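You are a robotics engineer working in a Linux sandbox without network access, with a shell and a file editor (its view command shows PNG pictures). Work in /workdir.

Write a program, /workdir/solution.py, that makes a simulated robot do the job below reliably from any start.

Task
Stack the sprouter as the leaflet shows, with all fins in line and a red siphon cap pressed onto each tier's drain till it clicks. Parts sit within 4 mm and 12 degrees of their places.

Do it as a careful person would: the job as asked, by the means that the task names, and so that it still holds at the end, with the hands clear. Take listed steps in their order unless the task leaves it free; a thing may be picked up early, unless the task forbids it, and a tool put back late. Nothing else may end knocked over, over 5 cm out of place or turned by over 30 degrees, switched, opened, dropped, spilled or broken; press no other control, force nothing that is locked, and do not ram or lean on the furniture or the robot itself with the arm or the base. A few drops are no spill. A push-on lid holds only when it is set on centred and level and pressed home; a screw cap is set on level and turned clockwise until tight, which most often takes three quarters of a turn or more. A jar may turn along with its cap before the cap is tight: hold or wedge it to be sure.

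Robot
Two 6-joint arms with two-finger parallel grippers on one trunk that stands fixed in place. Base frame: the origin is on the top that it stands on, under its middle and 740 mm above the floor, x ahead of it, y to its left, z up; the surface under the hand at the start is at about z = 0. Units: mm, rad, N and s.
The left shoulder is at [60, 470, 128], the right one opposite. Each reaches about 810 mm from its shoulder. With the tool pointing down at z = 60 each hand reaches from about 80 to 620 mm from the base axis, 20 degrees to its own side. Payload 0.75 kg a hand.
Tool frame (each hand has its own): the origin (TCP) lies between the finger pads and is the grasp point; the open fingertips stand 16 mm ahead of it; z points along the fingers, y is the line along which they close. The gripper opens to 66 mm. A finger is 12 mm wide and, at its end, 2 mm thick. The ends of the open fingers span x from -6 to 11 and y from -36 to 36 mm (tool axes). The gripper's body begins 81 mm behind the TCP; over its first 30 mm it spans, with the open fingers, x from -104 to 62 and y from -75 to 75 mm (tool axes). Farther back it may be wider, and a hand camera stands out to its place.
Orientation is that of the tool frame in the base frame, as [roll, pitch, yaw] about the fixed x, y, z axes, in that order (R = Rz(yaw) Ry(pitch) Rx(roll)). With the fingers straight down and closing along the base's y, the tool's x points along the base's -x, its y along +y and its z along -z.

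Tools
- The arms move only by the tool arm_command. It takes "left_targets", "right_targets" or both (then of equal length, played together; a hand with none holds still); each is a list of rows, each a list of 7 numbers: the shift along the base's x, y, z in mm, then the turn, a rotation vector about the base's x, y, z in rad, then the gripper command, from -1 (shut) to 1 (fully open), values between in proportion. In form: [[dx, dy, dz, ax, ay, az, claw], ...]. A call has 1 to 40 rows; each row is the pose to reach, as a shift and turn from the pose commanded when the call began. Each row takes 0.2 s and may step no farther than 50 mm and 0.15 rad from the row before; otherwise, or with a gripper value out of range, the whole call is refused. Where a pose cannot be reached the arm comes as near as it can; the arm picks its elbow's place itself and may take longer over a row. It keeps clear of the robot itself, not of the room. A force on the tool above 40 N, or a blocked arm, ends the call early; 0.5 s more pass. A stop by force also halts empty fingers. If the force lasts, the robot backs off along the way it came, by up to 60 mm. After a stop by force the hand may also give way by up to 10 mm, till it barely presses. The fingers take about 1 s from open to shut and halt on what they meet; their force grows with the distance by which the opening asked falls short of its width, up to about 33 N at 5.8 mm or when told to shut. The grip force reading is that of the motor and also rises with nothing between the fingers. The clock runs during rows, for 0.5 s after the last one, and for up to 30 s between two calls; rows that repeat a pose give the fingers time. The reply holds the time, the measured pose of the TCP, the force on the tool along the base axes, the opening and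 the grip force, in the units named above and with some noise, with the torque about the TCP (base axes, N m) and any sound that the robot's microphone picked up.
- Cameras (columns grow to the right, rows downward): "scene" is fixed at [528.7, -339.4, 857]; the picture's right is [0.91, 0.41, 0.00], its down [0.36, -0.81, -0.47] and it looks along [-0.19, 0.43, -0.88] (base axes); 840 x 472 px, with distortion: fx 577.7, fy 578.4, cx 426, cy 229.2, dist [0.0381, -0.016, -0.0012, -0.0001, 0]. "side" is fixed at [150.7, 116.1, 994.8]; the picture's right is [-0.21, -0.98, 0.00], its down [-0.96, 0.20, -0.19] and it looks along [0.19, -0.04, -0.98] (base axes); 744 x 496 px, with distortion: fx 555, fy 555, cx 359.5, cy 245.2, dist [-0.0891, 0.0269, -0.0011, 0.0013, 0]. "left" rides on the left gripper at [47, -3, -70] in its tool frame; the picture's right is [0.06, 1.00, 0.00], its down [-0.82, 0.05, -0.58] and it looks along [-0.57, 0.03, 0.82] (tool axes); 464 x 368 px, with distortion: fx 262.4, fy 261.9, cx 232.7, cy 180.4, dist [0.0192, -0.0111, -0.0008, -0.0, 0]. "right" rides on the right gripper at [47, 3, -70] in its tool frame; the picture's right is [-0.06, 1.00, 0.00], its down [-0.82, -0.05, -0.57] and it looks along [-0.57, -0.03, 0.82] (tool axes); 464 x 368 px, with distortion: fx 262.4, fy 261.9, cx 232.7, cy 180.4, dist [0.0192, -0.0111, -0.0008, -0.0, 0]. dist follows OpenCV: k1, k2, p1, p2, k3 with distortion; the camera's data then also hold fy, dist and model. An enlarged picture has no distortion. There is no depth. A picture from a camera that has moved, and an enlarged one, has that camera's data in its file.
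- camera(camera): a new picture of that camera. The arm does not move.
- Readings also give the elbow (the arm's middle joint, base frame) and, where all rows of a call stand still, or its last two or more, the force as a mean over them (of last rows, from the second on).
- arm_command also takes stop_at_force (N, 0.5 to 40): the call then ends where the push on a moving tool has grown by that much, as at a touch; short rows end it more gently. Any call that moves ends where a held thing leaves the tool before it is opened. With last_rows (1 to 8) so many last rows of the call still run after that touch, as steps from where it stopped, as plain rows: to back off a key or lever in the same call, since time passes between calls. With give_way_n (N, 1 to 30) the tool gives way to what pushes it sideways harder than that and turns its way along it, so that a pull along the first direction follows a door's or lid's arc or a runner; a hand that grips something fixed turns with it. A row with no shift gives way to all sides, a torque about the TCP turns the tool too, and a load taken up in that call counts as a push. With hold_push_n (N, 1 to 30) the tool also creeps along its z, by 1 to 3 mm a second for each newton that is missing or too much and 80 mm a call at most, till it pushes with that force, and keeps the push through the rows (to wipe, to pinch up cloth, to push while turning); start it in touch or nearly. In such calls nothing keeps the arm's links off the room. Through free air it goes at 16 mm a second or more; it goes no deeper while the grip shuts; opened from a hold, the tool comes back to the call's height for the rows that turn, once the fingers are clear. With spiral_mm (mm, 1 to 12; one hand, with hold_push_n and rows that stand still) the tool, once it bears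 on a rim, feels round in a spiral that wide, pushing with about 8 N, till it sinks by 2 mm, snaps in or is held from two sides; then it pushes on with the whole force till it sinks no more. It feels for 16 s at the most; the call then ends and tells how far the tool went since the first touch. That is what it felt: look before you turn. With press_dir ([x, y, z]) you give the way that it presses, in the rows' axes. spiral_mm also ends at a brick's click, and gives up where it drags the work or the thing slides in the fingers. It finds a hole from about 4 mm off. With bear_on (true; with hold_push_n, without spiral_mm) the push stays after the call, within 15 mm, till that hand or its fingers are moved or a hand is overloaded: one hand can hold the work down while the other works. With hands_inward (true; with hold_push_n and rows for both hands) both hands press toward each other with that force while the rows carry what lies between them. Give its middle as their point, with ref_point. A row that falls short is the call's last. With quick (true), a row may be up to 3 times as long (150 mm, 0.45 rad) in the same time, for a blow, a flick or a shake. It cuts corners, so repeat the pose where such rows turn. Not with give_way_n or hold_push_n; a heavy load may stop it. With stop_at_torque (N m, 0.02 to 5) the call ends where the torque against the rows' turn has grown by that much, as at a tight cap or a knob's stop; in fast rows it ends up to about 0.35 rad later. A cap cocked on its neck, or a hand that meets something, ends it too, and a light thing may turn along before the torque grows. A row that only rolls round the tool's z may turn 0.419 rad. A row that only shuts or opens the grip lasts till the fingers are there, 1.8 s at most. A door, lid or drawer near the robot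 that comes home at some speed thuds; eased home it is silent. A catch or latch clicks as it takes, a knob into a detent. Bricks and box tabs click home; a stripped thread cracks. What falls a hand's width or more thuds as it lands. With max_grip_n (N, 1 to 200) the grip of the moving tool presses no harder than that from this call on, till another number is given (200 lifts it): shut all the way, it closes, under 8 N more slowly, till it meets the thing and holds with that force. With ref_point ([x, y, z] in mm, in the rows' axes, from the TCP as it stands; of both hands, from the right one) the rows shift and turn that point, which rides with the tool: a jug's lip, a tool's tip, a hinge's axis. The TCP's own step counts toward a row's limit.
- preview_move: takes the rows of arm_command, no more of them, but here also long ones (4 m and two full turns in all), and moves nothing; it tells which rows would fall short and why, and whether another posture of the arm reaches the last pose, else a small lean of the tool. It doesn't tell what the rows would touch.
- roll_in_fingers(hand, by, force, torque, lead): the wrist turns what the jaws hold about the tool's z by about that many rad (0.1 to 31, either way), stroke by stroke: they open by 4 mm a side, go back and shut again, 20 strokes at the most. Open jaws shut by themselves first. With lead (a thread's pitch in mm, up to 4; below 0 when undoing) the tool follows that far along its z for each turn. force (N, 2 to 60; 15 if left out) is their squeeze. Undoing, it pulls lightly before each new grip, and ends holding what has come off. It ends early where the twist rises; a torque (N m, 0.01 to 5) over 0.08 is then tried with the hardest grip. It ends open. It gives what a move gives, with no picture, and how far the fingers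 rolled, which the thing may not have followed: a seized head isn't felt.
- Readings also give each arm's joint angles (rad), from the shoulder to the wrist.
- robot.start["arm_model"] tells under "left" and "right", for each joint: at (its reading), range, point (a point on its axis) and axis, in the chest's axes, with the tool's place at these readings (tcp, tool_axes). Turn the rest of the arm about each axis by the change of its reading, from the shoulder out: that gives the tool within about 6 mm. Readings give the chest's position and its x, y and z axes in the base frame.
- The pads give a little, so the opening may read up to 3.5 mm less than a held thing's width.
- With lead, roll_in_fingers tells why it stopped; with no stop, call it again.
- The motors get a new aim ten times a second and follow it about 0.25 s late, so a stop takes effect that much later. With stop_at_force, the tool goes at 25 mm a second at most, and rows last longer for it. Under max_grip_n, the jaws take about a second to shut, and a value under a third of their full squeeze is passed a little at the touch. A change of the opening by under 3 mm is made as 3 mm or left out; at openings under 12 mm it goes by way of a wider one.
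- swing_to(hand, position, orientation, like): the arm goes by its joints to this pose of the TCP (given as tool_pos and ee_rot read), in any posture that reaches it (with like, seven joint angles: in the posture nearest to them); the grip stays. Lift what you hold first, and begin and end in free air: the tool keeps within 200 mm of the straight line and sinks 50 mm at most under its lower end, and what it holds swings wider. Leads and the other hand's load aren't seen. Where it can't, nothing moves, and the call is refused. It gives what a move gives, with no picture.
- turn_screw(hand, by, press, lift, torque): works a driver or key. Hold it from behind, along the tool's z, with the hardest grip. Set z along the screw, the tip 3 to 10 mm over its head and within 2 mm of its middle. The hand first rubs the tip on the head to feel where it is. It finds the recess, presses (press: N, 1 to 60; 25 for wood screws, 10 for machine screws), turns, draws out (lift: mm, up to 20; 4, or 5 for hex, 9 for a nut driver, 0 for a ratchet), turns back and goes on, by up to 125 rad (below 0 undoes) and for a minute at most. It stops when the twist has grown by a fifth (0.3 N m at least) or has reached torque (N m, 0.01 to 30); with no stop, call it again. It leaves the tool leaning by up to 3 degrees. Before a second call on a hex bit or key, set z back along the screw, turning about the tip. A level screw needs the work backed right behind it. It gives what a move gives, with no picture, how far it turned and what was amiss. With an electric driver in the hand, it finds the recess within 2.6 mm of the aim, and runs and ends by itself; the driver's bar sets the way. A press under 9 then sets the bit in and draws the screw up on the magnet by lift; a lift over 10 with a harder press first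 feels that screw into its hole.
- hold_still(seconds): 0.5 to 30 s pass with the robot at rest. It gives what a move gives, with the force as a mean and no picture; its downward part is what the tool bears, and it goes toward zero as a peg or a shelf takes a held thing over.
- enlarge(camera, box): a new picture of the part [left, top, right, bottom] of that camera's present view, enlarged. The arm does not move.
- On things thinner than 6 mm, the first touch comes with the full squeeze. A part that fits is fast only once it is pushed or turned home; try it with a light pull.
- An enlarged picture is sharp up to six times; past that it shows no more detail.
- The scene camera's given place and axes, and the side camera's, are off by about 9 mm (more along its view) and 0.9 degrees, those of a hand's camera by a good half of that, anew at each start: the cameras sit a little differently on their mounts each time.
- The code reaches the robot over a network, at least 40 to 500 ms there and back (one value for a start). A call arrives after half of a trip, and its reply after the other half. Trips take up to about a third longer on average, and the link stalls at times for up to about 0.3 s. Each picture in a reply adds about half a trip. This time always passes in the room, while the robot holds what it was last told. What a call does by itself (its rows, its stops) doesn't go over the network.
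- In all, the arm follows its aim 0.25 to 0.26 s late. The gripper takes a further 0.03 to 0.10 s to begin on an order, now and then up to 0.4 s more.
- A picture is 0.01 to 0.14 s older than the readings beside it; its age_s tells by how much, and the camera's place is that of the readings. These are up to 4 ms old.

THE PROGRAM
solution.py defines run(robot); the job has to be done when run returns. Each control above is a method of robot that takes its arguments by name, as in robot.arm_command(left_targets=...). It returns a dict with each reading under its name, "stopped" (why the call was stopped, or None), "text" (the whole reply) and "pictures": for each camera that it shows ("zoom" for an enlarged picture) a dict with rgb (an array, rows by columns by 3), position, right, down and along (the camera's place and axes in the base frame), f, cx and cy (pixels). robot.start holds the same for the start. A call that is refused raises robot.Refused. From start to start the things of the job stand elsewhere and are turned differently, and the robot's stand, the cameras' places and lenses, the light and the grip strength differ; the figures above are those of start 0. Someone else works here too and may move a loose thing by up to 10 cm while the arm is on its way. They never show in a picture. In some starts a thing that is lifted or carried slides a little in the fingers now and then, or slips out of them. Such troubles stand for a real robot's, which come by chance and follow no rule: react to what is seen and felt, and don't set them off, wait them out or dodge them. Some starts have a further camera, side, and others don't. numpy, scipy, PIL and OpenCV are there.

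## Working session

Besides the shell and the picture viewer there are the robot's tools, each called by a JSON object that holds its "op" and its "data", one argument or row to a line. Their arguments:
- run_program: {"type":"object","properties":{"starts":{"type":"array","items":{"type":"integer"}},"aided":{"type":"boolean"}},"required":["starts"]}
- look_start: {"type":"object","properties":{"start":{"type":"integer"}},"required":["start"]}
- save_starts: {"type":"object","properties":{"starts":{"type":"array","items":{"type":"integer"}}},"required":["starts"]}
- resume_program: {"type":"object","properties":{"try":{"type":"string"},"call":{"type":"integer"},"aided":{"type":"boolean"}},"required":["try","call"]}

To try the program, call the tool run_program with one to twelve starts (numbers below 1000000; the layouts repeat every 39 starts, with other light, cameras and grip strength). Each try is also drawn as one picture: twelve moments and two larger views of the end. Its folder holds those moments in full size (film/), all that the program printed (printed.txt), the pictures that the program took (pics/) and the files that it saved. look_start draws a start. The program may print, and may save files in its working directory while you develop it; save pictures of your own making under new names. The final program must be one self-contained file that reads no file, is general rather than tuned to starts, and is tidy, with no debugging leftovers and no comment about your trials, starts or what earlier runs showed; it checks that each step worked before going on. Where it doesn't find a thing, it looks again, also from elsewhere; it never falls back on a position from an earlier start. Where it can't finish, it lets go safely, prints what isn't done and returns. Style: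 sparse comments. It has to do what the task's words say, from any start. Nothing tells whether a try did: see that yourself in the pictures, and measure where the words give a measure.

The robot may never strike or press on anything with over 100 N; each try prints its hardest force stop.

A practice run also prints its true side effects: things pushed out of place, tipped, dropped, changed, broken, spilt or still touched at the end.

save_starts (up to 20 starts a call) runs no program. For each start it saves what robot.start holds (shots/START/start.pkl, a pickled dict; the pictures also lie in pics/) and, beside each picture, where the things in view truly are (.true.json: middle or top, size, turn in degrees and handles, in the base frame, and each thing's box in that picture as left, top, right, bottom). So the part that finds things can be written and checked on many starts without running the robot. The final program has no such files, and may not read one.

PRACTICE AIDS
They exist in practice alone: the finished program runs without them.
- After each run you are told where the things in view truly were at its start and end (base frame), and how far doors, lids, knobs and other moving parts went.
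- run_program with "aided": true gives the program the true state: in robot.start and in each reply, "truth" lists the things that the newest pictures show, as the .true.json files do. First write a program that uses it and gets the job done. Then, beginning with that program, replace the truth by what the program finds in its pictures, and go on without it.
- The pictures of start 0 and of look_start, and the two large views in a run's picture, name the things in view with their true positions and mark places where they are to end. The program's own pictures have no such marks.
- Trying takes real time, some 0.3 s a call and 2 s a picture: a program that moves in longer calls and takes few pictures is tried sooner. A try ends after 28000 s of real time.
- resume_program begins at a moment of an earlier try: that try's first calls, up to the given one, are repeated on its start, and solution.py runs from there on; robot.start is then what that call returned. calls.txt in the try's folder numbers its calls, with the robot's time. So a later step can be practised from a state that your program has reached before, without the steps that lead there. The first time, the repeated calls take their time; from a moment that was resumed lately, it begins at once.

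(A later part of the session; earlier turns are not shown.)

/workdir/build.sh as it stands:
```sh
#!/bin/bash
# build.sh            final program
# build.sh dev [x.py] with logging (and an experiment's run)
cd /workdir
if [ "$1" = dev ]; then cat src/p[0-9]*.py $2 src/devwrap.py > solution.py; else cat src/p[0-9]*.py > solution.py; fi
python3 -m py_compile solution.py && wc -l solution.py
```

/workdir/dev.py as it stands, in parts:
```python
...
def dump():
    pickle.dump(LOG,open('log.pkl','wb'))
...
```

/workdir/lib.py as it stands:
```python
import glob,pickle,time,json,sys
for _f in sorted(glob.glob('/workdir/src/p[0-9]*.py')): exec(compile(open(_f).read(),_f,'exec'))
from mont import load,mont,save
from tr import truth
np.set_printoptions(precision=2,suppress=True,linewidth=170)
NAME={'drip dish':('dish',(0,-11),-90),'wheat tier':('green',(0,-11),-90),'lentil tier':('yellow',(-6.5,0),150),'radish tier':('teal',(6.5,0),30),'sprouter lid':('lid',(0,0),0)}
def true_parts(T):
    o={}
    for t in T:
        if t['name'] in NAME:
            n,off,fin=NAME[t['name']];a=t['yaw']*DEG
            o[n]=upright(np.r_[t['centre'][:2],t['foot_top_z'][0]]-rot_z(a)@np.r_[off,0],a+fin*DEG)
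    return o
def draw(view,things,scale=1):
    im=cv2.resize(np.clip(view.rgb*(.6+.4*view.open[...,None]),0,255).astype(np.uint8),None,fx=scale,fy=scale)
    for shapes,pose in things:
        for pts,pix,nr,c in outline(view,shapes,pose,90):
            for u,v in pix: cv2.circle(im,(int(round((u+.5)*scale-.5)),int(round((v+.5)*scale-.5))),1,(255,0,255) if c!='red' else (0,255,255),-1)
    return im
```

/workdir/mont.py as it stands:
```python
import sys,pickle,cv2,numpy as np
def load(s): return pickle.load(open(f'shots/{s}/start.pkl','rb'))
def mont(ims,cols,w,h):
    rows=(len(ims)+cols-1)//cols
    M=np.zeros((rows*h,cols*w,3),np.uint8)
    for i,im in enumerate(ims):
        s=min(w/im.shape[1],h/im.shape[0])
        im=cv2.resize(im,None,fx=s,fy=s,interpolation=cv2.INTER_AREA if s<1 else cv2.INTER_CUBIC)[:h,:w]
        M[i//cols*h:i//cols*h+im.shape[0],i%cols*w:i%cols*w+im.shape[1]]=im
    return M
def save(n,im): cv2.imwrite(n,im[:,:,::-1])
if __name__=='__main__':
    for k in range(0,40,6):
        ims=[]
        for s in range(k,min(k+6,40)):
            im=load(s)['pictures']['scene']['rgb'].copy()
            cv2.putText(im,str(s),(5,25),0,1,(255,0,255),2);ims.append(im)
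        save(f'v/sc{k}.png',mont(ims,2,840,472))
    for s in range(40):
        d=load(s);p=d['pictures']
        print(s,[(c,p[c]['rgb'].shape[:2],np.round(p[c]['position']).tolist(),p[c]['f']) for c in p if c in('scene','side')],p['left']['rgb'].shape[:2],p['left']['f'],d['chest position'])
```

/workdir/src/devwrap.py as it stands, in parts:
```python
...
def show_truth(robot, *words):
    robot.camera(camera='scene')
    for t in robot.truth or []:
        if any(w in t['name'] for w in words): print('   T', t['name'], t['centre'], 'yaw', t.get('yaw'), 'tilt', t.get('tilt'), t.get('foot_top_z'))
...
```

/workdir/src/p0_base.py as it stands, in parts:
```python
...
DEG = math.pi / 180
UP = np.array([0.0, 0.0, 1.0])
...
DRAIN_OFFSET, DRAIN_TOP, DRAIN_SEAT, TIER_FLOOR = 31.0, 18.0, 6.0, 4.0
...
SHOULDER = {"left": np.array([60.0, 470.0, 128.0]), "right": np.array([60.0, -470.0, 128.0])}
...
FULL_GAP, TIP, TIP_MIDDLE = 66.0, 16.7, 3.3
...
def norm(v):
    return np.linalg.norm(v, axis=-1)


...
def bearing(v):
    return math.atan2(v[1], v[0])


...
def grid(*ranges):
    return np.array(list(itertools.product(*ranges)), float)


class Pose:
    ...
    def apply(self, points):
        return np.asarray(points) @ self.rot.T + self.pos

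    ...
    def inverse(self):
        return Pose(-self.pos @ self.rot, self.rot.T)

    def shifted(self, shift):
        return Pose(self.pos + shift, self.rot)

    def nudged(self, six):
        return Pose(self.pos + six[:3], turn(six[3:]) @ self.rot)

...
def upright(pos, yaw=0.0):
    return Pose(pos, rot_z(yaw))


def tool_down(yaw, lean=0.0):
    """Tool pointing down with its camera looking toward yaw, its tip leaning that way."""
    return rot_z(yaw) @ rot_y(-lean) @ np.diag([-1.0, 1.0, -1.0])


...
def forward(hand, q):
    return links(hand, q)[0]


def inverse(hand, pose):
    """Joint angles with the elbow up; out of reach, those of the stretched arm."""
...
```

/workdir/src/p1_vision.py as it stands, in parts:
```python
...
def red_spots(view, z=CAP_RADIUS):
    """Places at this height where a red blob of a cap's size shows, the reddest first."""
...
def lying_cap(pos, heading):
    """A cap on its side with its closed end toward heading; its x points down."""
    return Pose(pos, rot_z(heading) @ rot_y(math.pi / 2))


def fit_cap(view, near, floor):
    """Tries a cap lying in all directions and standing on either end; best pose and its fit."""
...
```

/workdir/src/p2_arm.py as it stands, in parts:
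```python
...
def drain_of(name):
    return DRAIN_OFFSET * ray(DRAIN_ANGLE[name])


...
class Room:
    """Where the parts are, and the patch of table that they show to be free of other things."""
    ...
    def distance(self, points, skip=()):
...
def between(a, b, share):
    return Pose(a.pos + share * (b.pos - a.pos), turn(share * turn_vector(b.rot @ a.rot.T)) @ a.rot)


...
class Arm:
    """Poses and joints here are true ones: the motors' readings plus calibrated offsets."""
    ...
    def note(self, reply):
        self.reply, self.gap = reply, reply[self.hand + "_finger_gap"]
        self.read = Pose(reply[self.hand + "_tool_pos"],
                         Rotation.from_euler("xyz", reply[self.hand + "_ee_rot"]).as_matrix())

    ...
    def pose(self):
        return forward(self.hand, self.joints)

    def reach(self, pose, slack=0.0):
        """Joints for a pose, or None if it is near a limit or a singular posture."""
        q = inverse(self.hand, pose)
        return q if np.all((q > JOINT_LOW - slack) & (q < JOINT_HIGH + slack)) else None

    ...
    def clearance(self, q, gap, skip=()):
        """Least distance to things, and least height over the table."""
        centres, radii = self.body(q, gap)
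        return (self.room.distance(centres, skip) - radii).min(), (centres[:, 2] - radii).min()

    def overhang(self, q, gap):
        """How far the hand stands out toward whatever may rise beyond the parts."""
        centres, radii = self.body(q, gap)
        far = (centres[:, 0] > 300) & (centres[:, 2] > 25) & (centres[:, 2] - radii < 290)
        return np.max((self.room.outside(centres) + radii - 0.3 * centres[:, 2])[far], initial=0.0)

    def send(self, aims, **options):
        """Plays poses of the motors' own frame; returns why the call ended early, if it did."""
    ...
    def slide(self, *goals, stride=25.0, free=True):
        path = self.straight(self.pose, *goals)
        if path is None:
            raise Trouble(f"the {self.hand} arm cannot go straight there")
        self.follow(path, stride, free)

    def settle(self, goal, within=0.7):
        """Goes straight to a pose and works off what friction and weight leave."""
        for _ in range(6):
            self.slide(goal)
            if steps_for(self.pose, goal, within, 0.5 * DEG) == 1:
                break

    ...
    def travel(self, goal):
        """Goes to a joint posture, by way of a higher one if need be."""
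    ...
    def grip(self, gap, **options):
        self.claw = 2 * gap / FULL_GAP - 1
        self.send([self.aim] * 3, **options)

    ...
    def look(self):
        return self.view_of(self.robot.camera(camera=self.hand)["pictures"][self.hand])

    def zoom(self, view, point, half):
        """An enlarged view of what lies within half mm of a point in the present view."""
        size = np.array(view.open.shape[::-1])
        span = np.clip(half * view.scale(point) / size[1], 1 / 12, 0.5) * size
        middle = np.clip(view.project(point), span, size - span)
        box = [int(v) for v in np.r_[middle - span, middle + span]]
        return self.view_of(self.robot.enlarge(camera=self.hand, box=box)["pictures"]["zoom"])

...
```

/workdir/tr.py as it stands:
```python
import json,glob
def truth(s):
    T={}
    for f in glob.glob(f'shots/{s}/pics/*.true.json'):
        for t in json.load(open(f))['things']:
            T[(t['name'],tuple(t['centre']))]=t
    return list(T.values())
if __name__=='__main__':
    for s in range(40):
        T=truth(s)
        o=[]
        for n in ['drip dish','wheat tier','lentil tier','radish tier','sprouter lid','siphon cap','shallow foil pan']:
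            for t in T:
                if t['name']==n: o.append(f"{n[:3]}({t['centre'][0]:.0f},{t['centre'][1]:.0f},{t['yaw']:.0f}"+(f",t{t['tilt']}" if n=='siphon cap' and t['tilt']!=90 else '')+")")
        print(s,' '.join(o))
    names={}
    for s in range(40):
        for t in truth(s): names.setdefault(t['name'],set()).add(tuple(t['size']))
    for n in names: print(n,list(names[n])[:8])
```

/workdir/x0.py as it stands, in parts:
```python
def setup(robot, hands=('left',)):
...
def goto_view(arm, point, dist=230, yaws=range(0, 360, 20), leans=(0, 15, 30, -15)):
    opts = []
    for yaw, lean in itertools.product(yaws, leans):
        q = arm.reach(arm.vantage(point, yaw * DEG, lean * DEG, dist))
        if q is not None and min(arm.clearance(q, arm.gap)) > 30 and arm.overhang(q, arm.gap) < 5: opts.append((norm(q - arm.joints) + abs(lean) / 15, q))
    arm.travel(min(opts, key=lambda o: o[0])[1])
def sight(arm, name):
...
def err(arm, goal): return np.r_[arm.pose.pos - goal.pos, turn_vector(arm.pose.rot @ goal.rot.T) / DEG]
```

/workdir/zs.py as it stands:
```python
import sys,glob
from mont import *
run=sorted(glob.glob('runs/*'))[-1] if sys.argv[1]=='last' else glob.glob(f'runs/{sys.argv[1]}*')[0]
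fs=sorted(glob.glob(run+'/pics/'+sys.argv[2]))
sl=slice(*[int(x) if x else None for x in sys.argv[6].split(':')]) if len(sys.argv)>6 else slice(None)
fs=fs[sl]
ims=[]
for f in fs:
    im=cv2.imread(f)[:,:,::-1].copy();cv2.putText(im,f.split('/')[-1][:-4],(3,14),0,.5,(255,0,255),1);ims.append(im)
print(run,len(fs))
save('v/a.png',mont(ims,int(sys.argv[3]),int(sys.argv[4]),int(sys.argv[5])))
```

```bash
cd /workdir; cat > jl.py <<'E'
from lib import *
run=sorted(glob.glob('runs/*'))[-1] if len(sys.argv)<2 or sys.argv[1]=='last' else glob.glob(f'runs/{sys.argv[1]}*')[0]
L=pickle.load(open(run+'/log.pkl','rb'));h='left'
def rd(r):return Pose(r[h+'_tool_pos'],Rotation.from_euler('xyz',r[h+'_ee_rot']).as_matrix())
aim=rd(L[0][2]);q0=qa0=inverse(h,aim);rows=[]
for i,(n,kw,r) in enumerate(L):
    if n=='arm_command' and h+'_targets' in kw:
        x=np.array(kw[h+'_targets'][-1]);aim=aim.nudged(x[:6]);q=inverse(h,rd(r));qa=inverse(h,aim)
        if r['stopped']:aim=rd(r)
        rows.append((i,len(kw[h+'_targets']),(qa-qa0)/DEG,(q-q0)/DEG,(qa-q)/DEG));q0,qa0=q,qa
if __name__=='__main__':
  for i,n,da,dq,e in rows[int(sys.argv[2]):int(sys.argv[3])]:print(i,n,'dq',' '.join(f'{v:6.2f}' for v in dq),' lag',' '.join(f'{v:5.2f}' for v in e))
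E
python3 jl.py last 8 50
```

```text
16 15 dq  36.91  10.95 -22.94  -7.19  43.42 107.24  lag -0.29 -0.03 -0.01  0.89 -0.75 -0.04
18 11 dq  12.75 -39.94  40.66  -9.34 -21.61   7.34  lag -0.76 -0.69  0.98  1.01 -1.29 -0.71
20 18 dq -28.58  19.27 -11.76   6.17 -22.93  67.41  lag -0.33 -0.58  0.76  0.64 -2.73 -0.24
21 11 dq -16.02  10.59  -6.85   3.32 -12.48  37.37  lag  0.08 -0.55  0.69 -0.09 -2.79  0.49
23 9 dq  11.42  27.58 -44.80  -8.30  15.14  20.17  lag  0.29 -1.28  1.70 -0.70 -2.60  0.31
25 18 dq  23.60 -70.53  82.90  -0.41  -9.85  -0.02  lag  1.35 -0.91  1.63 -1.15 -2.55  1.36
26 1 dq   0.05  -0.11   0.18   0.02  -0.06  -0.07  lag  1.30 -0.79  1.44 -1.17 -2.48  1.44
28 17 dq   5.63  76.14 -87.63  -2.90  32.36 -34.75  lag  0.37 -2.24  3.58 -0.18 -3.95 -0.29
31 5 dq  -6.85   3.84   2.97  -0.42  -8.26  -6.72  lag -0.08 -1.98  3.67 -0.11 -4.07 -0.37
32 3 dq   0.45   0.26   6.65  -0.20  -7.53  -0.30  lag  0.33 -1.46  2.77 -0.20 -3.37 -0.02
33 2 dq  -0.22   0.36  -0.66  -0.16   0.66   0.78  lag -0.22 -1.41  1.81 -0.17 -3.01  0.19
34 2 dq   0.00  -0.03   0.09   0.30  -0.10  -0.55  lag -0.21 -1.30  1.60  0.06 -2.90 -0.31
35 3 dq  -0.00   1.02   3.93  -0.30  -5.02   0.04  lag -0.17 -1.06  2.02 -0.30 -2.97  0.44
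36 2 dq   0.02   0.26  -0.51   0.26   0.40   0.67  lag -0.16 -1.06  1.10 -0.09 -2.64 -0.10
37 2 dq  -0.01   0.07  -0.27  -0.56   0.11  -0.81  lag -0.16 -1.13  1.34 -0.05 -2.80 -0.47
39 3 dq  -0.02  -0.05   0.11   0.04  -0.22  -0.38  lag -0.14 -1.09  1.23 -0.08 -2.59 -0.10
42 3 dq  -0.03  -0.37  -8.06   0.51   9.11   0.55  lag -0.08 -3.44  2.61  0.15 -3.50  0.21
43 2 dq   0.41  -1.14   1.56  -0.30  -0.99   0.35  lag  0.17 -3.41  3.23 -0.10 -3.59 -0.10
49 3 dq  -0.45   0.22   7.85   0.31  -8.45  -0.73  lag -0.33 -1.18  2.09  0.18 -3.04 -0.27
50 2 dq   0.02   0.73  -1.02  -0.38   0.45   0.72  lag  0.37 -0.67  1.07 -0.06 -2.76  0.09
51 3 dq   0.22   0.64  -0.61  -0.11   0.32   0.12  lag  0.16 -1.31  1.68  0.05 -3.08 -0.03
52 4 dq   0.00  -0.19 -12.14   0.61  12.55  -0.63  lag  0.22 -3.35  3.11  0.10 -3.62 -0.33
54 5 dq   6.87  -7.27   1.73  -0.17   5.74   7.17  lag  0.09 -3.22  3.05 -0.07 -3.01  0.26
56 17 dq   1.12 -18.96  42.02   2.21 -22.23 -89.31  lag -0.28 -1.24  0.43  1.28 -1.02 -1.43
57 3 dq   1.25   1.80   6.01  -2.55  -9.27   0.90  lag -0.29  0.31  0.09  1.17 -0.92 -0.60
58 2 dq   0.00   0.56  -0.61   0.55   0.58   0.77  lag -0.29  0.25 -0.72  1.28 -0.91 -0.91
59 2 dq  -0.03  -0.06   0.17  -0.32  -0.76  -0.73  lag -0.30 -0.94  0.06  0.98 -0.91 -1.19
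60 3 dq   0.06   2.44   2.09  -0.21  -4.02   0.47  lag -0.33  0.14  0.33  1.22 -1.30 -0.73
61 2 dq  -0.03   0.04   0.29   0.56  -0.39   0.06  lag -0.35  0.09  0.19  1.33 -1.24 -1.47
62 2 dq   0.01  -0.10  -0.26  -0.20  -0.16  -0.53  lag -0.39 -1.01 -0.64  0.86 -1.06 -1.10
64 3 dq   0.01  -0.03  -0.14  -0.36   0.00   0.01  lag -0.40 -0.98 -0.49  1.22 -1.06 -1.10
67 3 dq  -0.03  -3.33  -4.24   0.06   8.62   0.78  lag -0.39 -1.34 -0.47  1.36 -1.02 -0.72
68 2 dq  -0.01  -0.53   0.53   0.33  -0.58  -0.41  lag -0.41 -1.21  0.19  1.28 -1.20 -1.38
74 3 dq   0.10   3.03   4.53  -0.30  -7.93  -0.28  lag -0.50  0.56 -0.29  1.10 -0.85 -1.23
75 2 dq  -0.15   1.21  -1.42   0.01   0.88   0.66  lag -1.02  0.25 -0.31  1.61 -1.26 -0.90
76 3 dq  -0.09   0.07  -0.01   0.04   0.06   0.29  lag -0.93  0.18 -0.30  1.57 -1.31 -1.19
77 4 dq  -0.16  -5.10  -5.48   0.30  10.41  -0.72  lag -0.75 -1.13 -0.43  1.40 -1.09 -1.24
79 5 dq  -2.82   3.95 -18.44   0.67  14.55 -12.55  lag -0.70 -0.13 -0.13  1.16 -0.92 -0.90
```

```bash
cd /workdir; cat x0.py > x1.py; cat >> x1.py <<'E'
def run(robot):
    room = Room(); A = Arm(robot, 'left', room)
    P = Pose([350, 200, 200], tool_down(-.5)); 
    A.note(robot.swing_to(hand='left', position=P.pos.tolist(), orientation=Rotation.from_matrix(P.rot).as_euler('xyz').tolist())); A.aim = P
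    q = inverse('left', P); print('swing lag', (q - A.joints) / DEG)
    f = lambda v: ' '.join(f'{x:5.2f}' for x in v / DEG)
    for d in (3, -.25, -.25, -.25, -.25, -.25, -.25, .25, .25, .25, .25, .25, .25, -3, 1.5):
        q = q + d * DEG * np.array([1, -1, 1, 1, 1, 1]); s = np.array([1, -1, 1, 1, 1, 1])
        A.send([between(A.aim, forward('left', q), .5), forward('left', q), forward('left', q)]); o = f'{d:5.2f} | ' + f((q - A.joints) * s)
        for t in (1, 4):
            A.note(robot.hold_still(seconds=t)); o += ' | ' + f((q - A.joints) * s)
        print(o)
E
./build.sh dev x1.py
```

```text
930 solution.py
```

{"op": "run_program", "data": {
  "starts": [3,11]
}}

```text
start 3: the program ran to its end; ended at 111 s after 46 calls; force stops 0; side effects: none; picture: runs/011_start3/film.png
truly, at the start (base frame, mm): drip dish middle [285.0, 129.0, 20.0], turned -91.0 degrees; wheat tier middle [306.0, -78.0, 21.0], turned -69.0 degrees; lentil tier middle [475.0, 194.0, 21.0], turned -40.0 degrees; radish tier middle [261.0, 330.0, 21.0], turned 165.0 degrees; sprouter lid middle [491.0, 20.0, 17.0], turned -90.0 degrees; siphon cap middle [578.0, -151.0, 9.0], turned 20.0 degrees; siphon cap middle [484.0, -135.0, 9.0], turned 169.0 degrees; siphon cap middle [492.0, 323.0, 9.0], turned 116.0 degrees; pineapple cube middle [319.0, -255.0, 25.0], turned -89.0 degrees; carrot stub middle [382.0, -254.0, 19.0], turned -89.0 degrees; cucumber round middle [445.0, -252.0, 24.0], turned -69.0 degrees; pineapple cube middle [318.0, -326.0, 25.0], turned -66.0 degrees; kale floret middle [510.0, -252.0, 23.0], turned -85.0 degrees; carrot stub middle [381.0, -325.0, 19.0], turned -111.0 degrees; shallow foil pan middle [382.0, -325.0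, 11.0], turned -90.0 degrees; apple wedge middle [253.0, -326.0, 18.0], turned -108.0 degrees
truly, at the end (base frame, mm): drip dish middle [285.0, 129.0, 20.0], turned -91.0 degrees; wheat tier middle [306.0, -78.0, 21.0], turned -69.0 degrees; lentil tier middle [475.0, 194.0, 21.0], turned -40.0 degrees; radish tier middle [261.0, 330.0, 21.0], turned 165.0 degrees; sprouter lid middle [491.0, 20.0, 17.0], turned -90.0 degrees; siphon cap middle [578.0, -151.0, 9.0], turned 20.0 degrees; siphon cap middle [484.0, -135.0, 9.0], turned 169.0 degrees; siphon cap middle [492.0, 323.0, 9.0], turned 116.0 degrees; pineapple cube middle [319.0, -255.0, 25.0], turned -89.0 degrees; carrot stub middle [382.0, -254.0, 19.0], turned -89.0 degrees; cucumber round middle [445.0, -252.0, 24.0], turned -69.0 degrees; pineapple cube middle [318.0, -326.0, 25.0], turned -66.0 degrees; kale floret middle [510.0, -252.0, 23.0], turned -85.0 degrees; carrot stub middle [381.0, -325.0, 19.0], turned -111.0 degrees; shallow foil pan middle [382.0, -325.0, 11.0], turned -90.0 degrees; apple wedge middle [253.0, -326.0, 18.0], turned -108.0 degrees
swing lag [ 0.28 -0.29 -0.09 -0.12 -0.18  0.43]
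 3.00 |  0.10  1.29 -0.13  0.28  0.02 -0.04 |  0.07  1.25 -0.22  0.09  0.09 -0.05 |  0.05  1.23 -0.23  0.11 -0.03 -0.09
-0.25 | -0.20  0.98 -0.48 -0.14 -0.28 -0.34 | -0.17  0.92 -0.51 -0.16 -0.19 -0.30 | -0.17  0.96 -0.34 -0.04 -0.30 -0.31
-0.25 | -0.27  0.68 -0.65  0.20 -0.32 -0.41 | -0.22  0.62 -0.70  0.13 -0.23 -0.35 | -0.20  0.67 -0.60  0.13 -0.28 -0.33
-0.25 | -0.46  0.40 -0.87 -0.04 -0.34 -0.58 | -0.29  0.41 -0.84 -0.07 -0.14 -0.29 | -0.29  0.45 -0.76  0.03 -0.15 -0.41
-0.25 | -0.19  0.30 -0.95 -0.25 -0.10 -0.29 | -0.18  0.34 -0.88 -0.25 -0.13 -0.28 | -0.13  0.38 -0.77 -0.27 -0.09 -0.22
-0.25 | -0.28  0.30 -0.91 -0.05 -0.01 -0.38 | -0.33  0.32 -0.86  0.06 -0.01 -0.43 | -0.26  0.30 -0.84 -0.02  0.06 -0.42
-0.25 | -0.24  0.18 -1.09 -0.26 -0.09 -0.39 | -0.22  0.22 -1.02 -0.26 -0.12 -0.38 | -0.22  0.26 -0.88 -0.28 -0.10 -0.31
 0.25 |  0.03  0.54 -0.60 -0.03  0.14 -0.06 |  0.04  0.52 -0.62 -0.03  0.15 -0.05 |  0.02  0.58 -0.55 -0.00  0.04 -0.08
 0.25 |  0.28  0.81 -0.39  0.10  0.19  0.18 |  0.25  0.78 -0.42  0.10  0.20  0.16 |  0.27  0.69 -0.57 -0.02  0.28  0.18
 0.25 |  0.36  0.98 -0.37  0.12  0.26  0.26 |  0.35  0.94 -0.44  0.12  0.30  0.25 |  0.27  0.91 -0.48  0.12  0.31  0.18
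 0.25 |  0.24  1.14 -0.36  0.16  0.22  0.13 |  0.23  1.10 -0.41  0.15  0.24  0.12 |  0.21  1.09 -0.42  0.18  0.13  0.10
 0.25 |  0.37  1.25 -0.28  0.17 -0.06  0.29 |  0.36  1.24 -0.28  0.17 -0.08  0.28 |  0.34  1.22 -0.24  0.17 -0.13  0.27
 0.25 |  0.28  1.29 -0.26  0.12  0.16  0.27 |  0.27  1.25 -0.33  0.12  0.19  0.26 |  0.21  1.22 -0.28  0.14  0.00  0.19
-3.00 | -0.31  0.42 -0.97 -0.12 -0.17 -0.34 | -0.29  0.41 -0.94 -0.15 -0.10 -0.31 | -0.22  0.46 -0.82 -0.16 -0.12 -0.25
 1.50 |  0.23  1.33 -0.30  0.14  0.22  0.29 |  0.21  1.29 -0.35  0.14  0.24  0.28 |  0.19  1.23 -0.43  0.15  0.20  0.31
calls 46

start 11: the program ran to its end; ended at 122 s after 46 calls; force stops 0; side effects: none; picture: runs/011_start11/film.png
truly, at the start (base frame, mm): drip dish middle [268.0, 114.0, 20.0], turned -84.0 degrees; wheat tier middle [145.0, -48.0, 21.0], turned -86.0 degrees; lentil tier middle [460.0, 248.0, 21.0], turned -38.0 degrees; radish tier middle [229.0, 291.0, 21.0], turned -94.0 degrees; sprouter lid middle [468.0, 47.0, 17.0], turned -78.0 degrees; siphon cap middle [329.0, -109.0, 13.0], turned 57.0 degrees; siphon cap middle [497.0, -67.0, 9.0], turned -6.0 degrees; siphon cap middle [349.0, 473.0, 9.0], turned 57.0 degrees; pineapple cube middle [319.0, -205.0, 25.0], turned -89.0 degrees; carrot stub middle [382.0, -204.0, 19.0], turned -89.0 degrees; cucumber round middle [445.0, -202.0, 24.0], turned -69.0 degrees; apple wedge middle [253.0, -202.0, 18.0], turned -68.0 degrees; kale floret middle [510.0, -202.0, 23.0], turned -85.0 degrees; pineapple cube middle [318.0, -276.0, 25.0], turned -66.0 degrees; carrot stub middle [381.0, -275.0, 19.0], turned -111.0 degrees; shallow foil pan middle [382.0, -275.0, 11.0], turned -90.0 degrees
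truly, at the end (base frame, mm): drip dish middle [268.0, 114.0, 20.0], turned -84.0 degrees; wheat tier middle [145.0, -48.0, 21.0], turned -86.0 degrees; lentil tier middle [460.0, 248.0, 21.0], turned -38.0 degrees; radish tier middle [229.0, 291.0, 21.0], turned -94.0 degrees; sprouter lid middle [468.0, 47.0, 17.0], turned -78.0 degrees; siphon cap middle [329.0, -109.0, 13.0], turned 57.0 degrees; siphon cap middle [497.0, -67.0, 9.0], turned -6.0 degrees; siphon cap middle [349.0, 473.0, 9.0], turned 57.0 degrees; pineapple cube middle [319.0, -205.0, 25.0], turned -89.0 degrees; carrot stub middle [382.0, -204.0, 19.0], turned -89.0 degrees; cucumber round middle [445.0, -202.0, 24.0], turned -69.0 degrees; apple wedge middle [253.0, -202.0, 18.0], turned -68.0 degrees; kale floret middle [510.0, -202.0, 23.0], turned -85.0 degrees; pineapple cube middle [318.0, -276.0, 25.0], turned -66.0 degrees; carrot stub middle [381.0, -275.0, 19.0], turned -111.0 degrees; shallow foil pan middle [382.0, -275.0, 11.0], turned -90.0 degrees
swing lag [-0.03 -1.43 -0.16  0.01  0.05  0.44]
 3.00 |  0.28  1.35 -0.10  0.10  0.17  0.38 |  0.26  1.31 -0.15  0.10  0.18  0.37 |  0.21  1.18 -0.30  0.10  0.20  0.32
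-0.25 | -0.05  0.92 -0.57 -0.15 -0.05  0.12 | -0.04  0.93 -0.53 -0.15 -0.07  0.13 | -0.02  0.91 -0.51 -0.15 -0.12  0.02
-0.25 | -0.25  0.61 -0.76 -0.28 -0.10 -0.08 | -0.23  0.64 -0.71 -0.28 -0.13 -0.05 | -0.22  0.57 -0.74 -0.26 -0.03 -0.15
-0.25 | -0.40  0.42 -0.92 -0.02 -0.29 -0.23 | -0.37  0.40 -0.89 -0.04 -0.21 -0.20 | -0.34  0.56 -0.63 -0.04 -0.32 -0.17
-0.25 | -0.42  0.39 -0.84 -0.17  0.07 -0.11 | -0.38  0.43 -0.80 -0.17  0.06 -0.08 | -0.33  0.52 -0.68 -0.16  0.03 -0.02
-0.25 | -0.33  0.33 -1.02  0.08  0.15 -0.03 | -0.30  0.29 -1.05  0.05  0.25 -0.11 | -0.28  0.37 -0.89  0.05  0.17 -0.09
-0.25 | -0.37  0.49 -0.86 -0.18 -0.11 -0.36 | -0.31  0.47 -0.84 -0.26 -0.04 -0.34 | -0.29  0.60 -0.57 -0.14 -0.16 -0.34
 0.25 | -0.03  0.86 -0.29  0.11  0.07 -0.08 | -0.04  0.84 -0.36  0.11  0.12 -0.08 | -0.04  0.79 -0.46  0.11  0.17 -0.08
 0.25 |  0.22  0.96 -0.34 -0.05  0.21  0.24 |  0.21  0.92 -0.39 -0.05  0.22  0.23 |  0.19  0.86 -0.48 -0.05  0.24  0.22
 0.25 |  0.38  1.22 -0.10  0.23 -0.27  0.14 |  0.35  1.22 -0.08  0.23 -0.29  0.22 |  0.31  1.13 -0.13  0.21 -0.21  0.19
 0.25 |  0.23  1.47  0.23  0.46 -0.09  0.10 |  0.20  1.42  0.15  0.46 -0.05  0.08 |  0.19  1.28 -0.05  0.34 -0.01  0.07
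 0.25 |  0.30  1.54  0.21  0.25 -0.18  0.05 |  0.28  1.49  0.15  0.25 -0.16  0.03 |  0.25  1.36 -0.04  0.25 -0.10  0.00
 0.25 |  0.16  1.41  0.03  0.50  0.04 -0.10 |  0.13  1.36 -0.06  0.49  0.07 -0.12 |  0.05  1.28 -0.20  0.50  0.13 -0.09
-3.00 | -0.55  0.31 -0.79  0.05 -0.42 -0.42 | -0.52  0.32 -0.74  0.04 -0.41 -0.34 | -0.53  0.37 -0.60  0.12 -0.37 -0.35
 1.50 |  0.26  1.58  0.21 -0.08 -0.15  0.21 |  0.24  1.52  0.14 -0.08 -0.13  0.19 |  0.21  1.36 -0.05 -0.07 -0.10  0.28
calls 46
```

```bash
cd /workdir; sed -i 's/^FRICTION = .*/FRICTION = np.array([0.22, 0.42, 0.3, 0.08, 0.08, 0.15]) * DEG/' src/p2_arm.py
python3 zs.py 010 '0[4-9]*[tm].png' 4 420 330
```

```text
runs/010_start3 10
```

View /workdir/v/a.png

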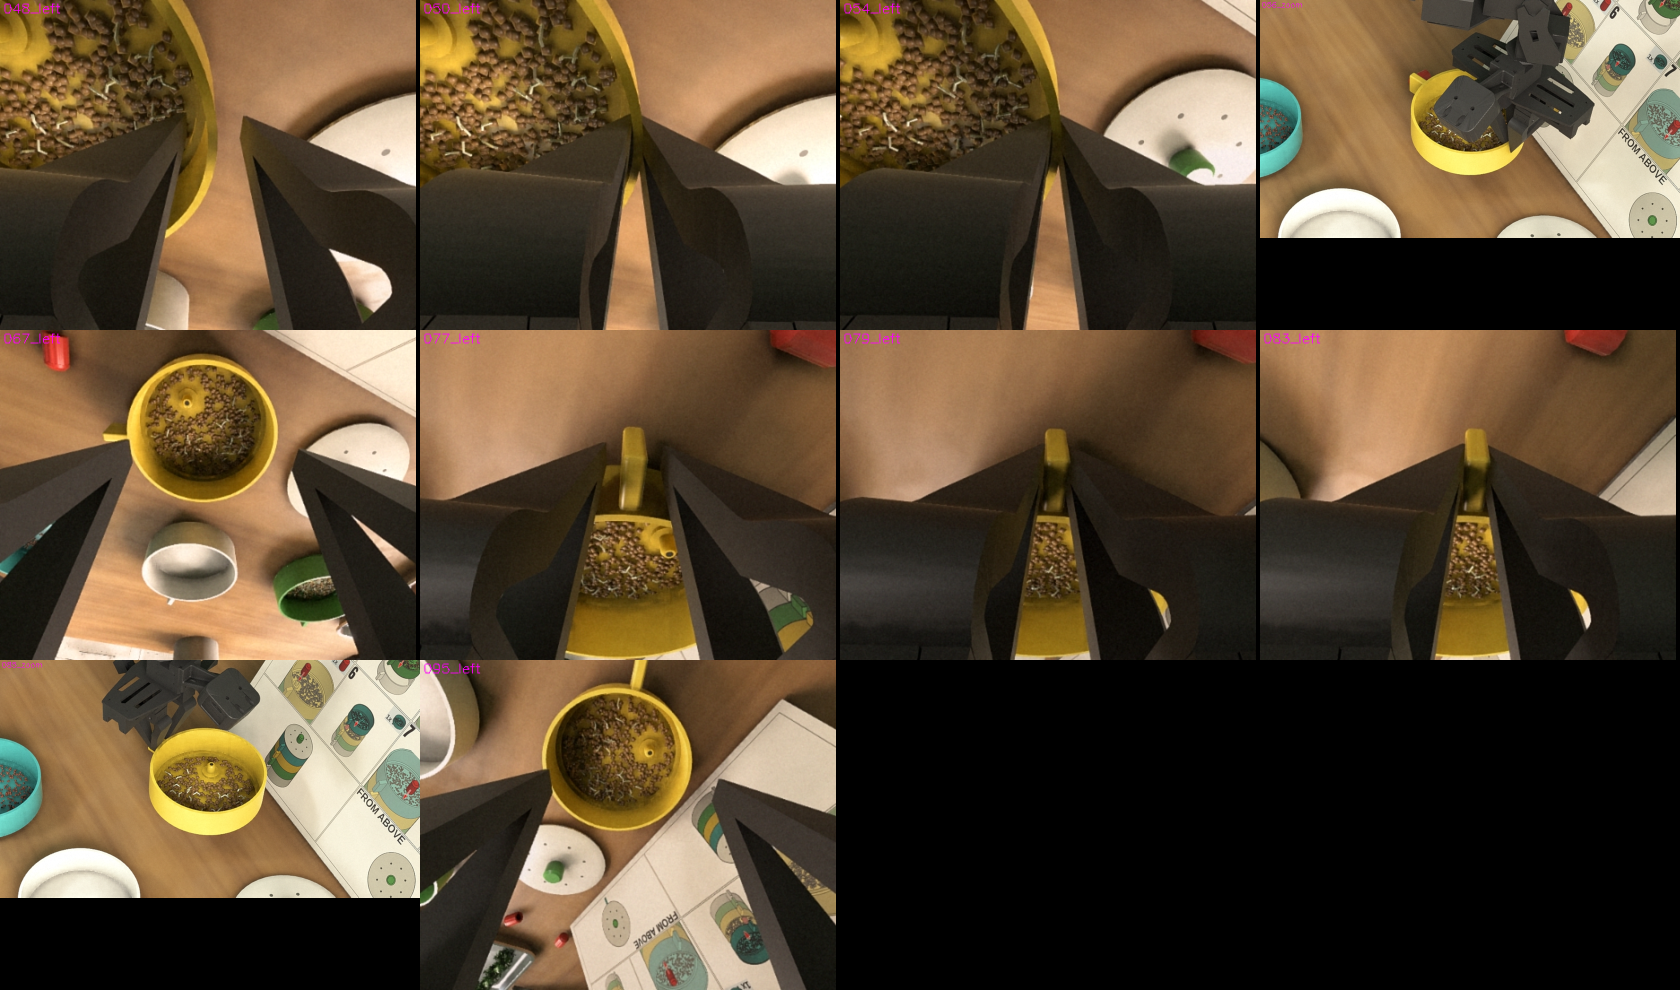

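```bash
cd /workdir; cat >> x0.py <<'E'
def sight_cap(arm, near, floor=0):
    v = arm.look(); spots = red_spots(v, floor + 9); s = min(spots, key=lambda s: norm(s - near))
    z = arm.zoom(v, s, 30); pose, q = fit_cap(z, s, floor)
    print('cap', pose.pos, 'axis', pose.axis, 'heading', round(bearing(pose.axis) / DEG), round(q, 2)); return pose
def cap_grasp(beta, flip, tip=(3, 0, -3), spin=0):
    z = np.array([math.sin(beta), 0, -math.cos(beta)]); y = np.array([0, flip, 0.]); rot = np.c_[np.cross(y, z), y, z]
    return upright([0, 0, 0], spin) @ Pose(tip, rot) @ Pose([-TIP_MIDDLE, 0, -TIP])
def back(G, d): return G @ Pose([0, 0, -d])
def rd(A): r = A.reply; return f"F {r[A.hand+'_force']} gap {A.gap} stop {r['stopped']} " + ' '.join(f'{k}={v}' for k, v in r.items() if not any(k.startswith(w) for w in ('left_', 'right_', 'chest', 'text', 'truth', 'stopped', 'left j', 'right j')))
E
cat x0.py > x1.py; cat >> x1.py <<'E'
def run(robot):
    room, arms = setup(robot); A = arms['left']
    goto_view(A, room.parts['yellow'].pos + 20 * UP); Y = sight(A, 'yellow')
    near = np.array([492, 323, 9.]); goto_view(A, near, 170); C = sight_cap(A, near); show_truth(robot, 'cap')
    opts = []
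    for flip in (1, -1):
        g = cap_grasp(45 * DEG, flip); q = A.reach(C @ g)
        print(flip, inverse('left', C @ g), q is not None and (A.clearance(q, 34), A.overhang(q, 34)))
        if q is not None and A.clearance(q, 34)[0] > 3: opts.append(g)
    if not opts:
        g = min((cap_grasp(90 * DEG, f, (4.5, 0, 0)) for f in (1, -1)), key=lambda g: abs(inverse('left', C @ g)[5]))
        A.claw = 2 * 34 / 66 - 1; A.travel(A.reach(back(C @ g, 80))); A.settle(back(C @ g, 25)); A.settle(C @ g); print('at', err(A, C @ g)); A.look(); A.grip(0); print(rd(A))
        A.slide(back(C @ g, 80)); A.look()
        C = lying_cap([430, 350, 9], 170 * DEG); A.travel(A.reach(back(C @ g, 80))); A.settle(back(C @ g, 15)); A.settle(back(C @ g, 1)); A.grip(34); A.slide(back(C @ g, 80))
        A.claw = 1; goto_view(A, C.pos, 170); C = sight_cap(A, C.pos); show_truth(robot, 'cap')
        for flip in (1, -1):
            g = cap_grasp(45 * DEG, flip); q = A.reach(C @ g)
            print(flip, inverse('left', C @ g), q is not None and (A.clearance(q, 34), A.overhang(q, 34)))
            if q is not None and A.clearance(q, 34)[0] > 3: opts.append(g)
    g = min(opts, key=lambda g: abs(inverse('left', C @ g)[5])); G = C @ g
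    A.claw = 2 * 34 / 66 - 1; A.travel(A.reach(back(G, 40).shifted(70 * UP))); A.settle(back(G, 25)); A.settle(G); print('at', err(A, G)); A.look(); A.grip(0); print(rd(A))
    A.slide(G.shifted(90 * UP)); v = A.look(); A.zoom(v, A.pose.apply([3, 0, 10]), 25); show_truth(robot, 'cap')
    best = []
    for x, y, yaw in grid(range(350, 500, 20), range(250, 420, 20), range(0, 360, 20)):
        S = upright([x, y, 12.5], yaw * DEG); q = A.reach(S @ g)
        if q is not None and q[4] > .6 and A.clearance(q, 34)[0] > 15 and room.distance(S.pos[None])[0] > 45: best.append((norm(q - A.joints) + A.overhang(q, 34) / 10, S))
    S = min(best, key=lambda b: b[0])[1]; G = S @ g
    A.travel(A.reach(G.shifted(90 * UP))); A.settle(G.shifted(10 * UP)); A.settle(G.shifted(1 * UP)); print('at', err(A, G), S.pos); show_truth(robot, 'cap'); A.grip(34); A.look()
    A.slide(back(G, 25), back(G, 25).shifted(80 * UP)); A.claw = 1; goto_view(A, S.pos, 170); C = sight_cap(A, S.pos); show_truth(robot, 'cap')
    pickle.dump((A.offsets, A.mount.pos, A.mount.rot, A.given_mount.pos, A.given_mount.rot, {n: (p.pos, p.rot) for n, p in room.parts.items()}, C.pos), open('state.pkl', 'wb'))
    print('resume at', robot.n)
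    G = Pose(C.pos * [1, 1, 0] + 9 * UP, tool_down(bearing(C.pos - SHOULDER['left']))) @ Pose([-TIP_MIDDLE, 0, -TIP])
    A.claw = 2 * 34 / 66 - 1; A.travel(A.reach(back(G, 80))); A.settle(back(G, 25)); A.settle(G); print('at', err(A, G)); A.look(); A.grip(0); print(rd(A))
    held = G.inverse() @ upright(C.pos * [1, 1, 0] + 12.5 * UP)
    A.slide(back(G, 90)); v = A.look(); A.zoom(v, A.pose.apply([3, 0, 12]), 25)
    D = Y.apply(drain_of('yellow')); G = Pose(D + (DRAIN_SEAT + 12.5) * UP, tool_down(bearing(D - SHOULDER['left']))) @ Pose(-held.pos)
    A.travel(A.reach(back(G, 100))); A.settle(back(G, 45)); v = A.look(); A.zoom(v, D + 18 * UP, 30); show_truth(robot, 'cap', 'lentil')
    A.settle(back(G, 16), .5); v = A.look(); A.zoom(v, D + 18 * UP, 30); print('at', err(A, G))
    for d in (10, 6, 3, 0, -2, -4, -6, -8, -10, -12, -14, -16):
        if d == 10: A.slide(back(G, d), free=False); last = d
        else: A.send([A.aim.shifted((d - last) * UP)] * 3); last = d
        print(d, err(A, G)[:3], rd(A))
        if 'click' in A.reply['text'] or A.reply['stopped']: break
    v = A.look(); A.zoom(v, D + 18 * UP, 30); show_truth(robot, 'cap', 'lentil')
    A.slide(A.pose.shifted(UP), free=False); A.grip(30); A.slide(back(G, 90)); v = A.look(); A.zoom(v, D + 18 * UP, 30); show_truth(robot, 'cap', 'lentil')
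E
./build.sh dev x1.py
```

```text
972 solution.py
```

{"op": "run_program", "data": {
  "starts": [3],
  "aided": true
}}

```text
start 3: the program ran to its end; ended at 65 s after 29 calls; force stops 0; side effects: none; picture: runs/012_start3/film.png
truly, at the start (base frame, mm): drip dish middle [285.0, 129.0, 20.0], turned -91.0 degrees; wheat tier middle [306.0, -78.0, 21.0], turned -69.0 degrees; lentil tier middle [475.0, 194.0, 21.0], turned -40.0 degrees; radish tier middle [261.0, 330.0, 21.0], turned 165.0 degrees; sprouter lid middle [491.0, 20.0, 17.0], turned -90.0 degrees; siphon cap middle [578.0, -151.0, 9.0], turned 20.0 degrees; siphon cap middle [484.0, -135.0, 9.0], turned 169.0 degrees; siphon cap middle [492.0, 323.0, 9.0], turned 116.0 degrees; pineapple cube middle [319.0, -255.0, 25.0], turned -89.0 degrees; carrot stub middle [382.0, -254.0, 19.0], turned -89.0 degrees; cucumber round middle [445.0, -252.0, 24.0], turned -69.0 degrees; pineapple cube middle [318.0, -326.0, 25.0], turned -66.0 degrees; kale floret middle [510.0, -252.0, 23.0], turned -85.0 degrees; carrot stub middle [381.0, -325.0, 19.0], turned -111.0 degrees; shallow foil pan middle [382.0, -325.0, 11.0], turned -90.0 degrees; apple wedge middle [253.0, -326.0, 18.0], turned -108.0 degrees
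truly, at the end (base frame, mm): drip dish middle [285.0, 129.0, 20.0], turned -91.0 degrees; wheat tier middle [306.0, -78.0, 21.0], turned -69.0 degrees; lentil tier middle [475.0, 194.0, 21.0], turned -40.0 degrees; radish tier middle [261.0, 330.0, 21.0], turned 165.0 degrees; sprouter lid middle [491.0, 20.0, 17.0], turned -90.0 degrees; siphon cap middle [578.0, -151.0, 9.0], turned 20.0 degrees; siphon cap middle [484.0, -135.0, 9.0], turned 169.0 degrees; siphon cap middle [492.0, 323.0, 9.0], turned 116.0 degrees; sprouter leaflet middle [669.0, 100.0, 133.0], turned -90.0 degrees; apple wedge middle [256.0, -397.0, 18.0], turned -109.0 degrees; pineapple cube middle [316.0, -395.0, 25.0], turned -105.0 degrees; apple wedge middle [253.0, -326.0, 18.0], turned -108.0 degrees; carrot stub middle [382.0, -395.0, 19.0], turned -70.0 degrees; pineapple cube middle [318.0, -326.0, 25.0], turned -66.0 degrees; week box middle [324.0, -650.0, 30.0], turned -90.0 degrees; cucumber round middle [445.0, -397.0, 24.0], turned -70.0 degrees
calib 8 [ 0.37 -0.21 -0.01 -1.65  0.11 -1.69] [ 45.92  -5.55 -68.82]
sight yellow [480.24 188.04   1.05 110.69   0.27] 0.94 0.88
Traceback (most recent call last):
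  File "solution.py", line 969, in run
    try: _run(r)
         ~~~~^^^
  File "solution.py", line 901, in run
    near = np.array([492, 323, 9.]); goto_view(A, near, 170); C = sight_cap(A, near); show_truth(robot, 'cap')
                                     ~~~~~~~~~^^^^^^^^^^^^^^
  File "solution.py", line 874, in goto_view
    arm.travel(min(opts, key=lambda o: o[0])[1])
               ~~~^^^^^^^^^^^^^^^^^^^^^^^^^^
ValueError: min() iterable argument is empty
calls 29
```

```bash
cd /workdir; sed -i 's/ > 30 and arm.overhang(q, arm.gap) < 5: opts.append((norm(q - arm.joints) + abs(lean) \/ 15, q))/ > 30: opts.append((norm(q - arm.joints) + abs(lean) \/ 15 + arm.overhang(q, arm.gap) \/ 10, q))/' x0.py x1.py; ./build.sh dev x1.py
```

```text
972 solution.py
```

{"op": "run_program", "data": {
  "starts": [3],
  "aided": true
}}

```text
start 3: the program ran to its end; ended at 164 s after 120 calls; force stops 0; side effects: none; picture: runs/013_start3/film.png
truly, at the start (base frame, mm): drip dish middle [285.0, 129.0, 20.0], turned -91.0 degrees; wheat tier middle [306.0, -78.0, 21.0], turned -69.0 degrees; lentil tier middle [475.0, 194.0, 21.0], turned -40.0 degrees; radish tier middle [261.0, 330.0, 21.0], turned 165.0 degrees; sprouter lid middle [491.0, 20.0, 17.0], turned -90.0 degrees; siphon cap middle [578.0, -151.0, 9.0], turned 20.0 degrees; siphon cap middle [484.0, -135.0, 9.0], turned 169.0 degrees; siphon cap middle [492.0, 323.0, 9.0], turned 116.0 degrees; pineapple cube middle [319.0, -255.0, 25.0], turned -89.0 degrees; carrot stub middle [382.0, -254.0, 19.0], turned -89.0 degrees; cucumber round middle [445.0, -252.0, 24.0], turned -69.0 degrees; pineapple cube middle [318.0, -326.0, 25.0], turned -66.0 degrees; kale floret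 middle [510.0, -252.0, 23.0], turned -85.0 degrees; carrot stub middle [381.0, -325.0, 19.0], turned -111.0 degrees; shallow foil pan middle [382.0, -325.0, 11.0], turned -90.0 degrees; apple wedge middle [253.0, -326.0, 18.0], turned -108.0 degrees
truly, at the end (base frame, mm): drip dish middle [285.0, 129.0, 20.0], turned -91.0 degrees; wheat tier middle [306.0, -78.0, 21.0], turned -69.0 degrees; lentil tier middle [478.0, 193.0, 21.0], turned -40.0 degrees; radish tier middle [261.0, 330.0, 21.0], turned 165.0 degrees; sprouter lid middle [491.0, 20.0, 17.0], turned -90.0 degrees; siphon cap middle [578.0, -151.0, 9.0], turned 20.0 degrees; siphon cap middle [484.0, -135.0, 9.0], turned 169.0 degrees; siphon cap middle [503.0, 212.0, 21.0], turned -137.0 degrees; sprouter leaflet middle [669.0, 100.0, 133.0], turned -90.0 degrees; apple wedge middle [256.0, -397.0, 18.0], turned -109.0 degrees; pineapple cube middle [316.0, -395.0, 25.0], turned -105.0 degrees; apple wedge middle [253.0, -326.0, 18.0], turned -108.0 degrees; carrot stub middle [382.0, -395.0, 19.0], turned -70.0 degrees; pineapple cube middle [318.0, -326.0, 25.0], turned -66.0 degrees; week box middle [324.0, -650.0, 30.0], turned -90.0 degrees; cucumber round middle [445.0, -397.0, 24.0], turned -70.0 degrees
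.0, 97.0] yaw 70.0 tilt 90 [87.0, 106.0]
at [0.45 0.19 1.07 0.24 0.06 0.31] [450.  390.   12.5]
   T siphon cap [578.0, -151.0, 9.0] yaw 20.0 tilt 90 [0.0, 18.0]
   T siphon cap [484.0, -135.0, 9.0] yaw 169.0 tilt 90 [0.0, 18.0]
   T siphon cap [451.0, 392.0, 13.0] yaw -119.0 tilt 1 [0.0, 25.0]
cap [452.32 393.32  11.56] axis [-0. -0.  1.] heading -150 0.66
   T siphon cap [578.0, -151.0, 9.0] yaw 20.0 tilt 90 [0.0, 18.0]
   T siphon cap [484.0, -135.0, 9.0] yaw 169.0 tilt 90 [0.0, 18.0]
   T siphon cap [451.0, 393.0, 13.0] yaw -119.0 tilt 0 [0.0, 25.0]
resume at 68
at [-0.14 -0.01  0.09  0.07  0.1   0.  ]
F [0.6, 0.1, 0.3] gap 16.3 stop None t=131.1 pictures={}
   T lentil tier [475.0, 194.0, 21.0] yaw -40.0 tilt 0 [0.0, 42.0]
   T siphon cap [578.0, -151.0, 9.0] yaw 20.0 tilt 90 [0.0, 18.0]
   T siphon cap [484.0, -135.0, 9.0] yaw 169.0 tilt 90 [0.0, 18.0]
   T siphon cap [499.0, 214.0, 63.0] yaw -138.0 tilt 0 [50.0, 76.0]
at [ 0.41  0.4  16.29  0.26 -0.03 -0.17]
10 [ 0.86 -0.88 12.82] F [2.1, -1.7, 2.1] gap 16.3 stop None t=146.5 pictures={}
6 [ 0.68 -0.67 10.02] F [1.8, -1.7, 2.7] gap 16.3 stop None t=147.7 pictures={}
3 [ 0.99 -0.95  7.42] F [0.5, -0.3, 3.2] gap 16.3 stop None t=148.9 pictures={}
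0 [ 1.11 -0.74  5.02] F [0.7, -0.3, 2.4] gap 16.3 stop None t=150.1 pictures={}
-2 [ 0.82 -0.64  2.72] F [0.7, -1.3, 2.3] gap 16.3 stop None t=151.2 pictures={}
-4 [ 1.12 -0.83  2.22] F [0.8, -0.6, 6.4] gap 16.3 stop None t=152.4 pictures={}
-6 [ 1.02 -0.83  2.32] F [-0.4, 0.6, 7.7] gap 16.3 stop None t=153.6 pictures={}
-8 [ 1.43 -1.02  2.32] F [1.2, -1.5, 9.7] gap 16.3 stop None t=154.8 pictures={}
-10 [ 1.73 -1.12  2.12] F [2.9, -1.9, 13.4] gap 16.3 stop None t=156.0 pictures={}
-12 [ 2.25 -1.4   2.02] F [3.6, -1.9, 13.8] gap 16.3 stop None t=157.2 pictures={}
-14 [ 2.75 -1.69  2.02] F [2.5, 0.0, 15.5] gap 16.3 stop None t=158.4 pictures={}
-16 [ 3.26 -1.98  2.03] F [1.4, -0.2, 17.1] gap 16.3 stop None t=159.6 pictures={}
   T lentil tier [478.0, 193.0, 21.0] yaw -40.0 tilt 0 [0.0, 42.0]
   T siphon cap [578.0, -151.0, 9.0] yaw 20.0 tilt 90 [0.0, 18.0]
   T siphon cap [484.0, -135.0, 9.0] yaw 169.0 tilt 90 [0.0, 18.0]
   T siphon cap [503.0, 212.0, 21.0] yaw -138.0 tilt 2 [8.0, 33.0]
   T lentil tier [478.0, 193.0, 21.0] yaw -40.0 tilt 0 [0.0, 42.0]
   T siphon cap [578.0, -151.0, 9.0] yaw 20.0 tilt 90 [0.0, 18.0]
   T siphon cap [484.0, -135.0, 9.0] yaw 169.0 tilt 90 [0.0, 18.0]
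   T siphon cap [503.0, 212.0, 21.0] yaw -137.0 tilt 0 [8.0, 33.0]
calls 120
```

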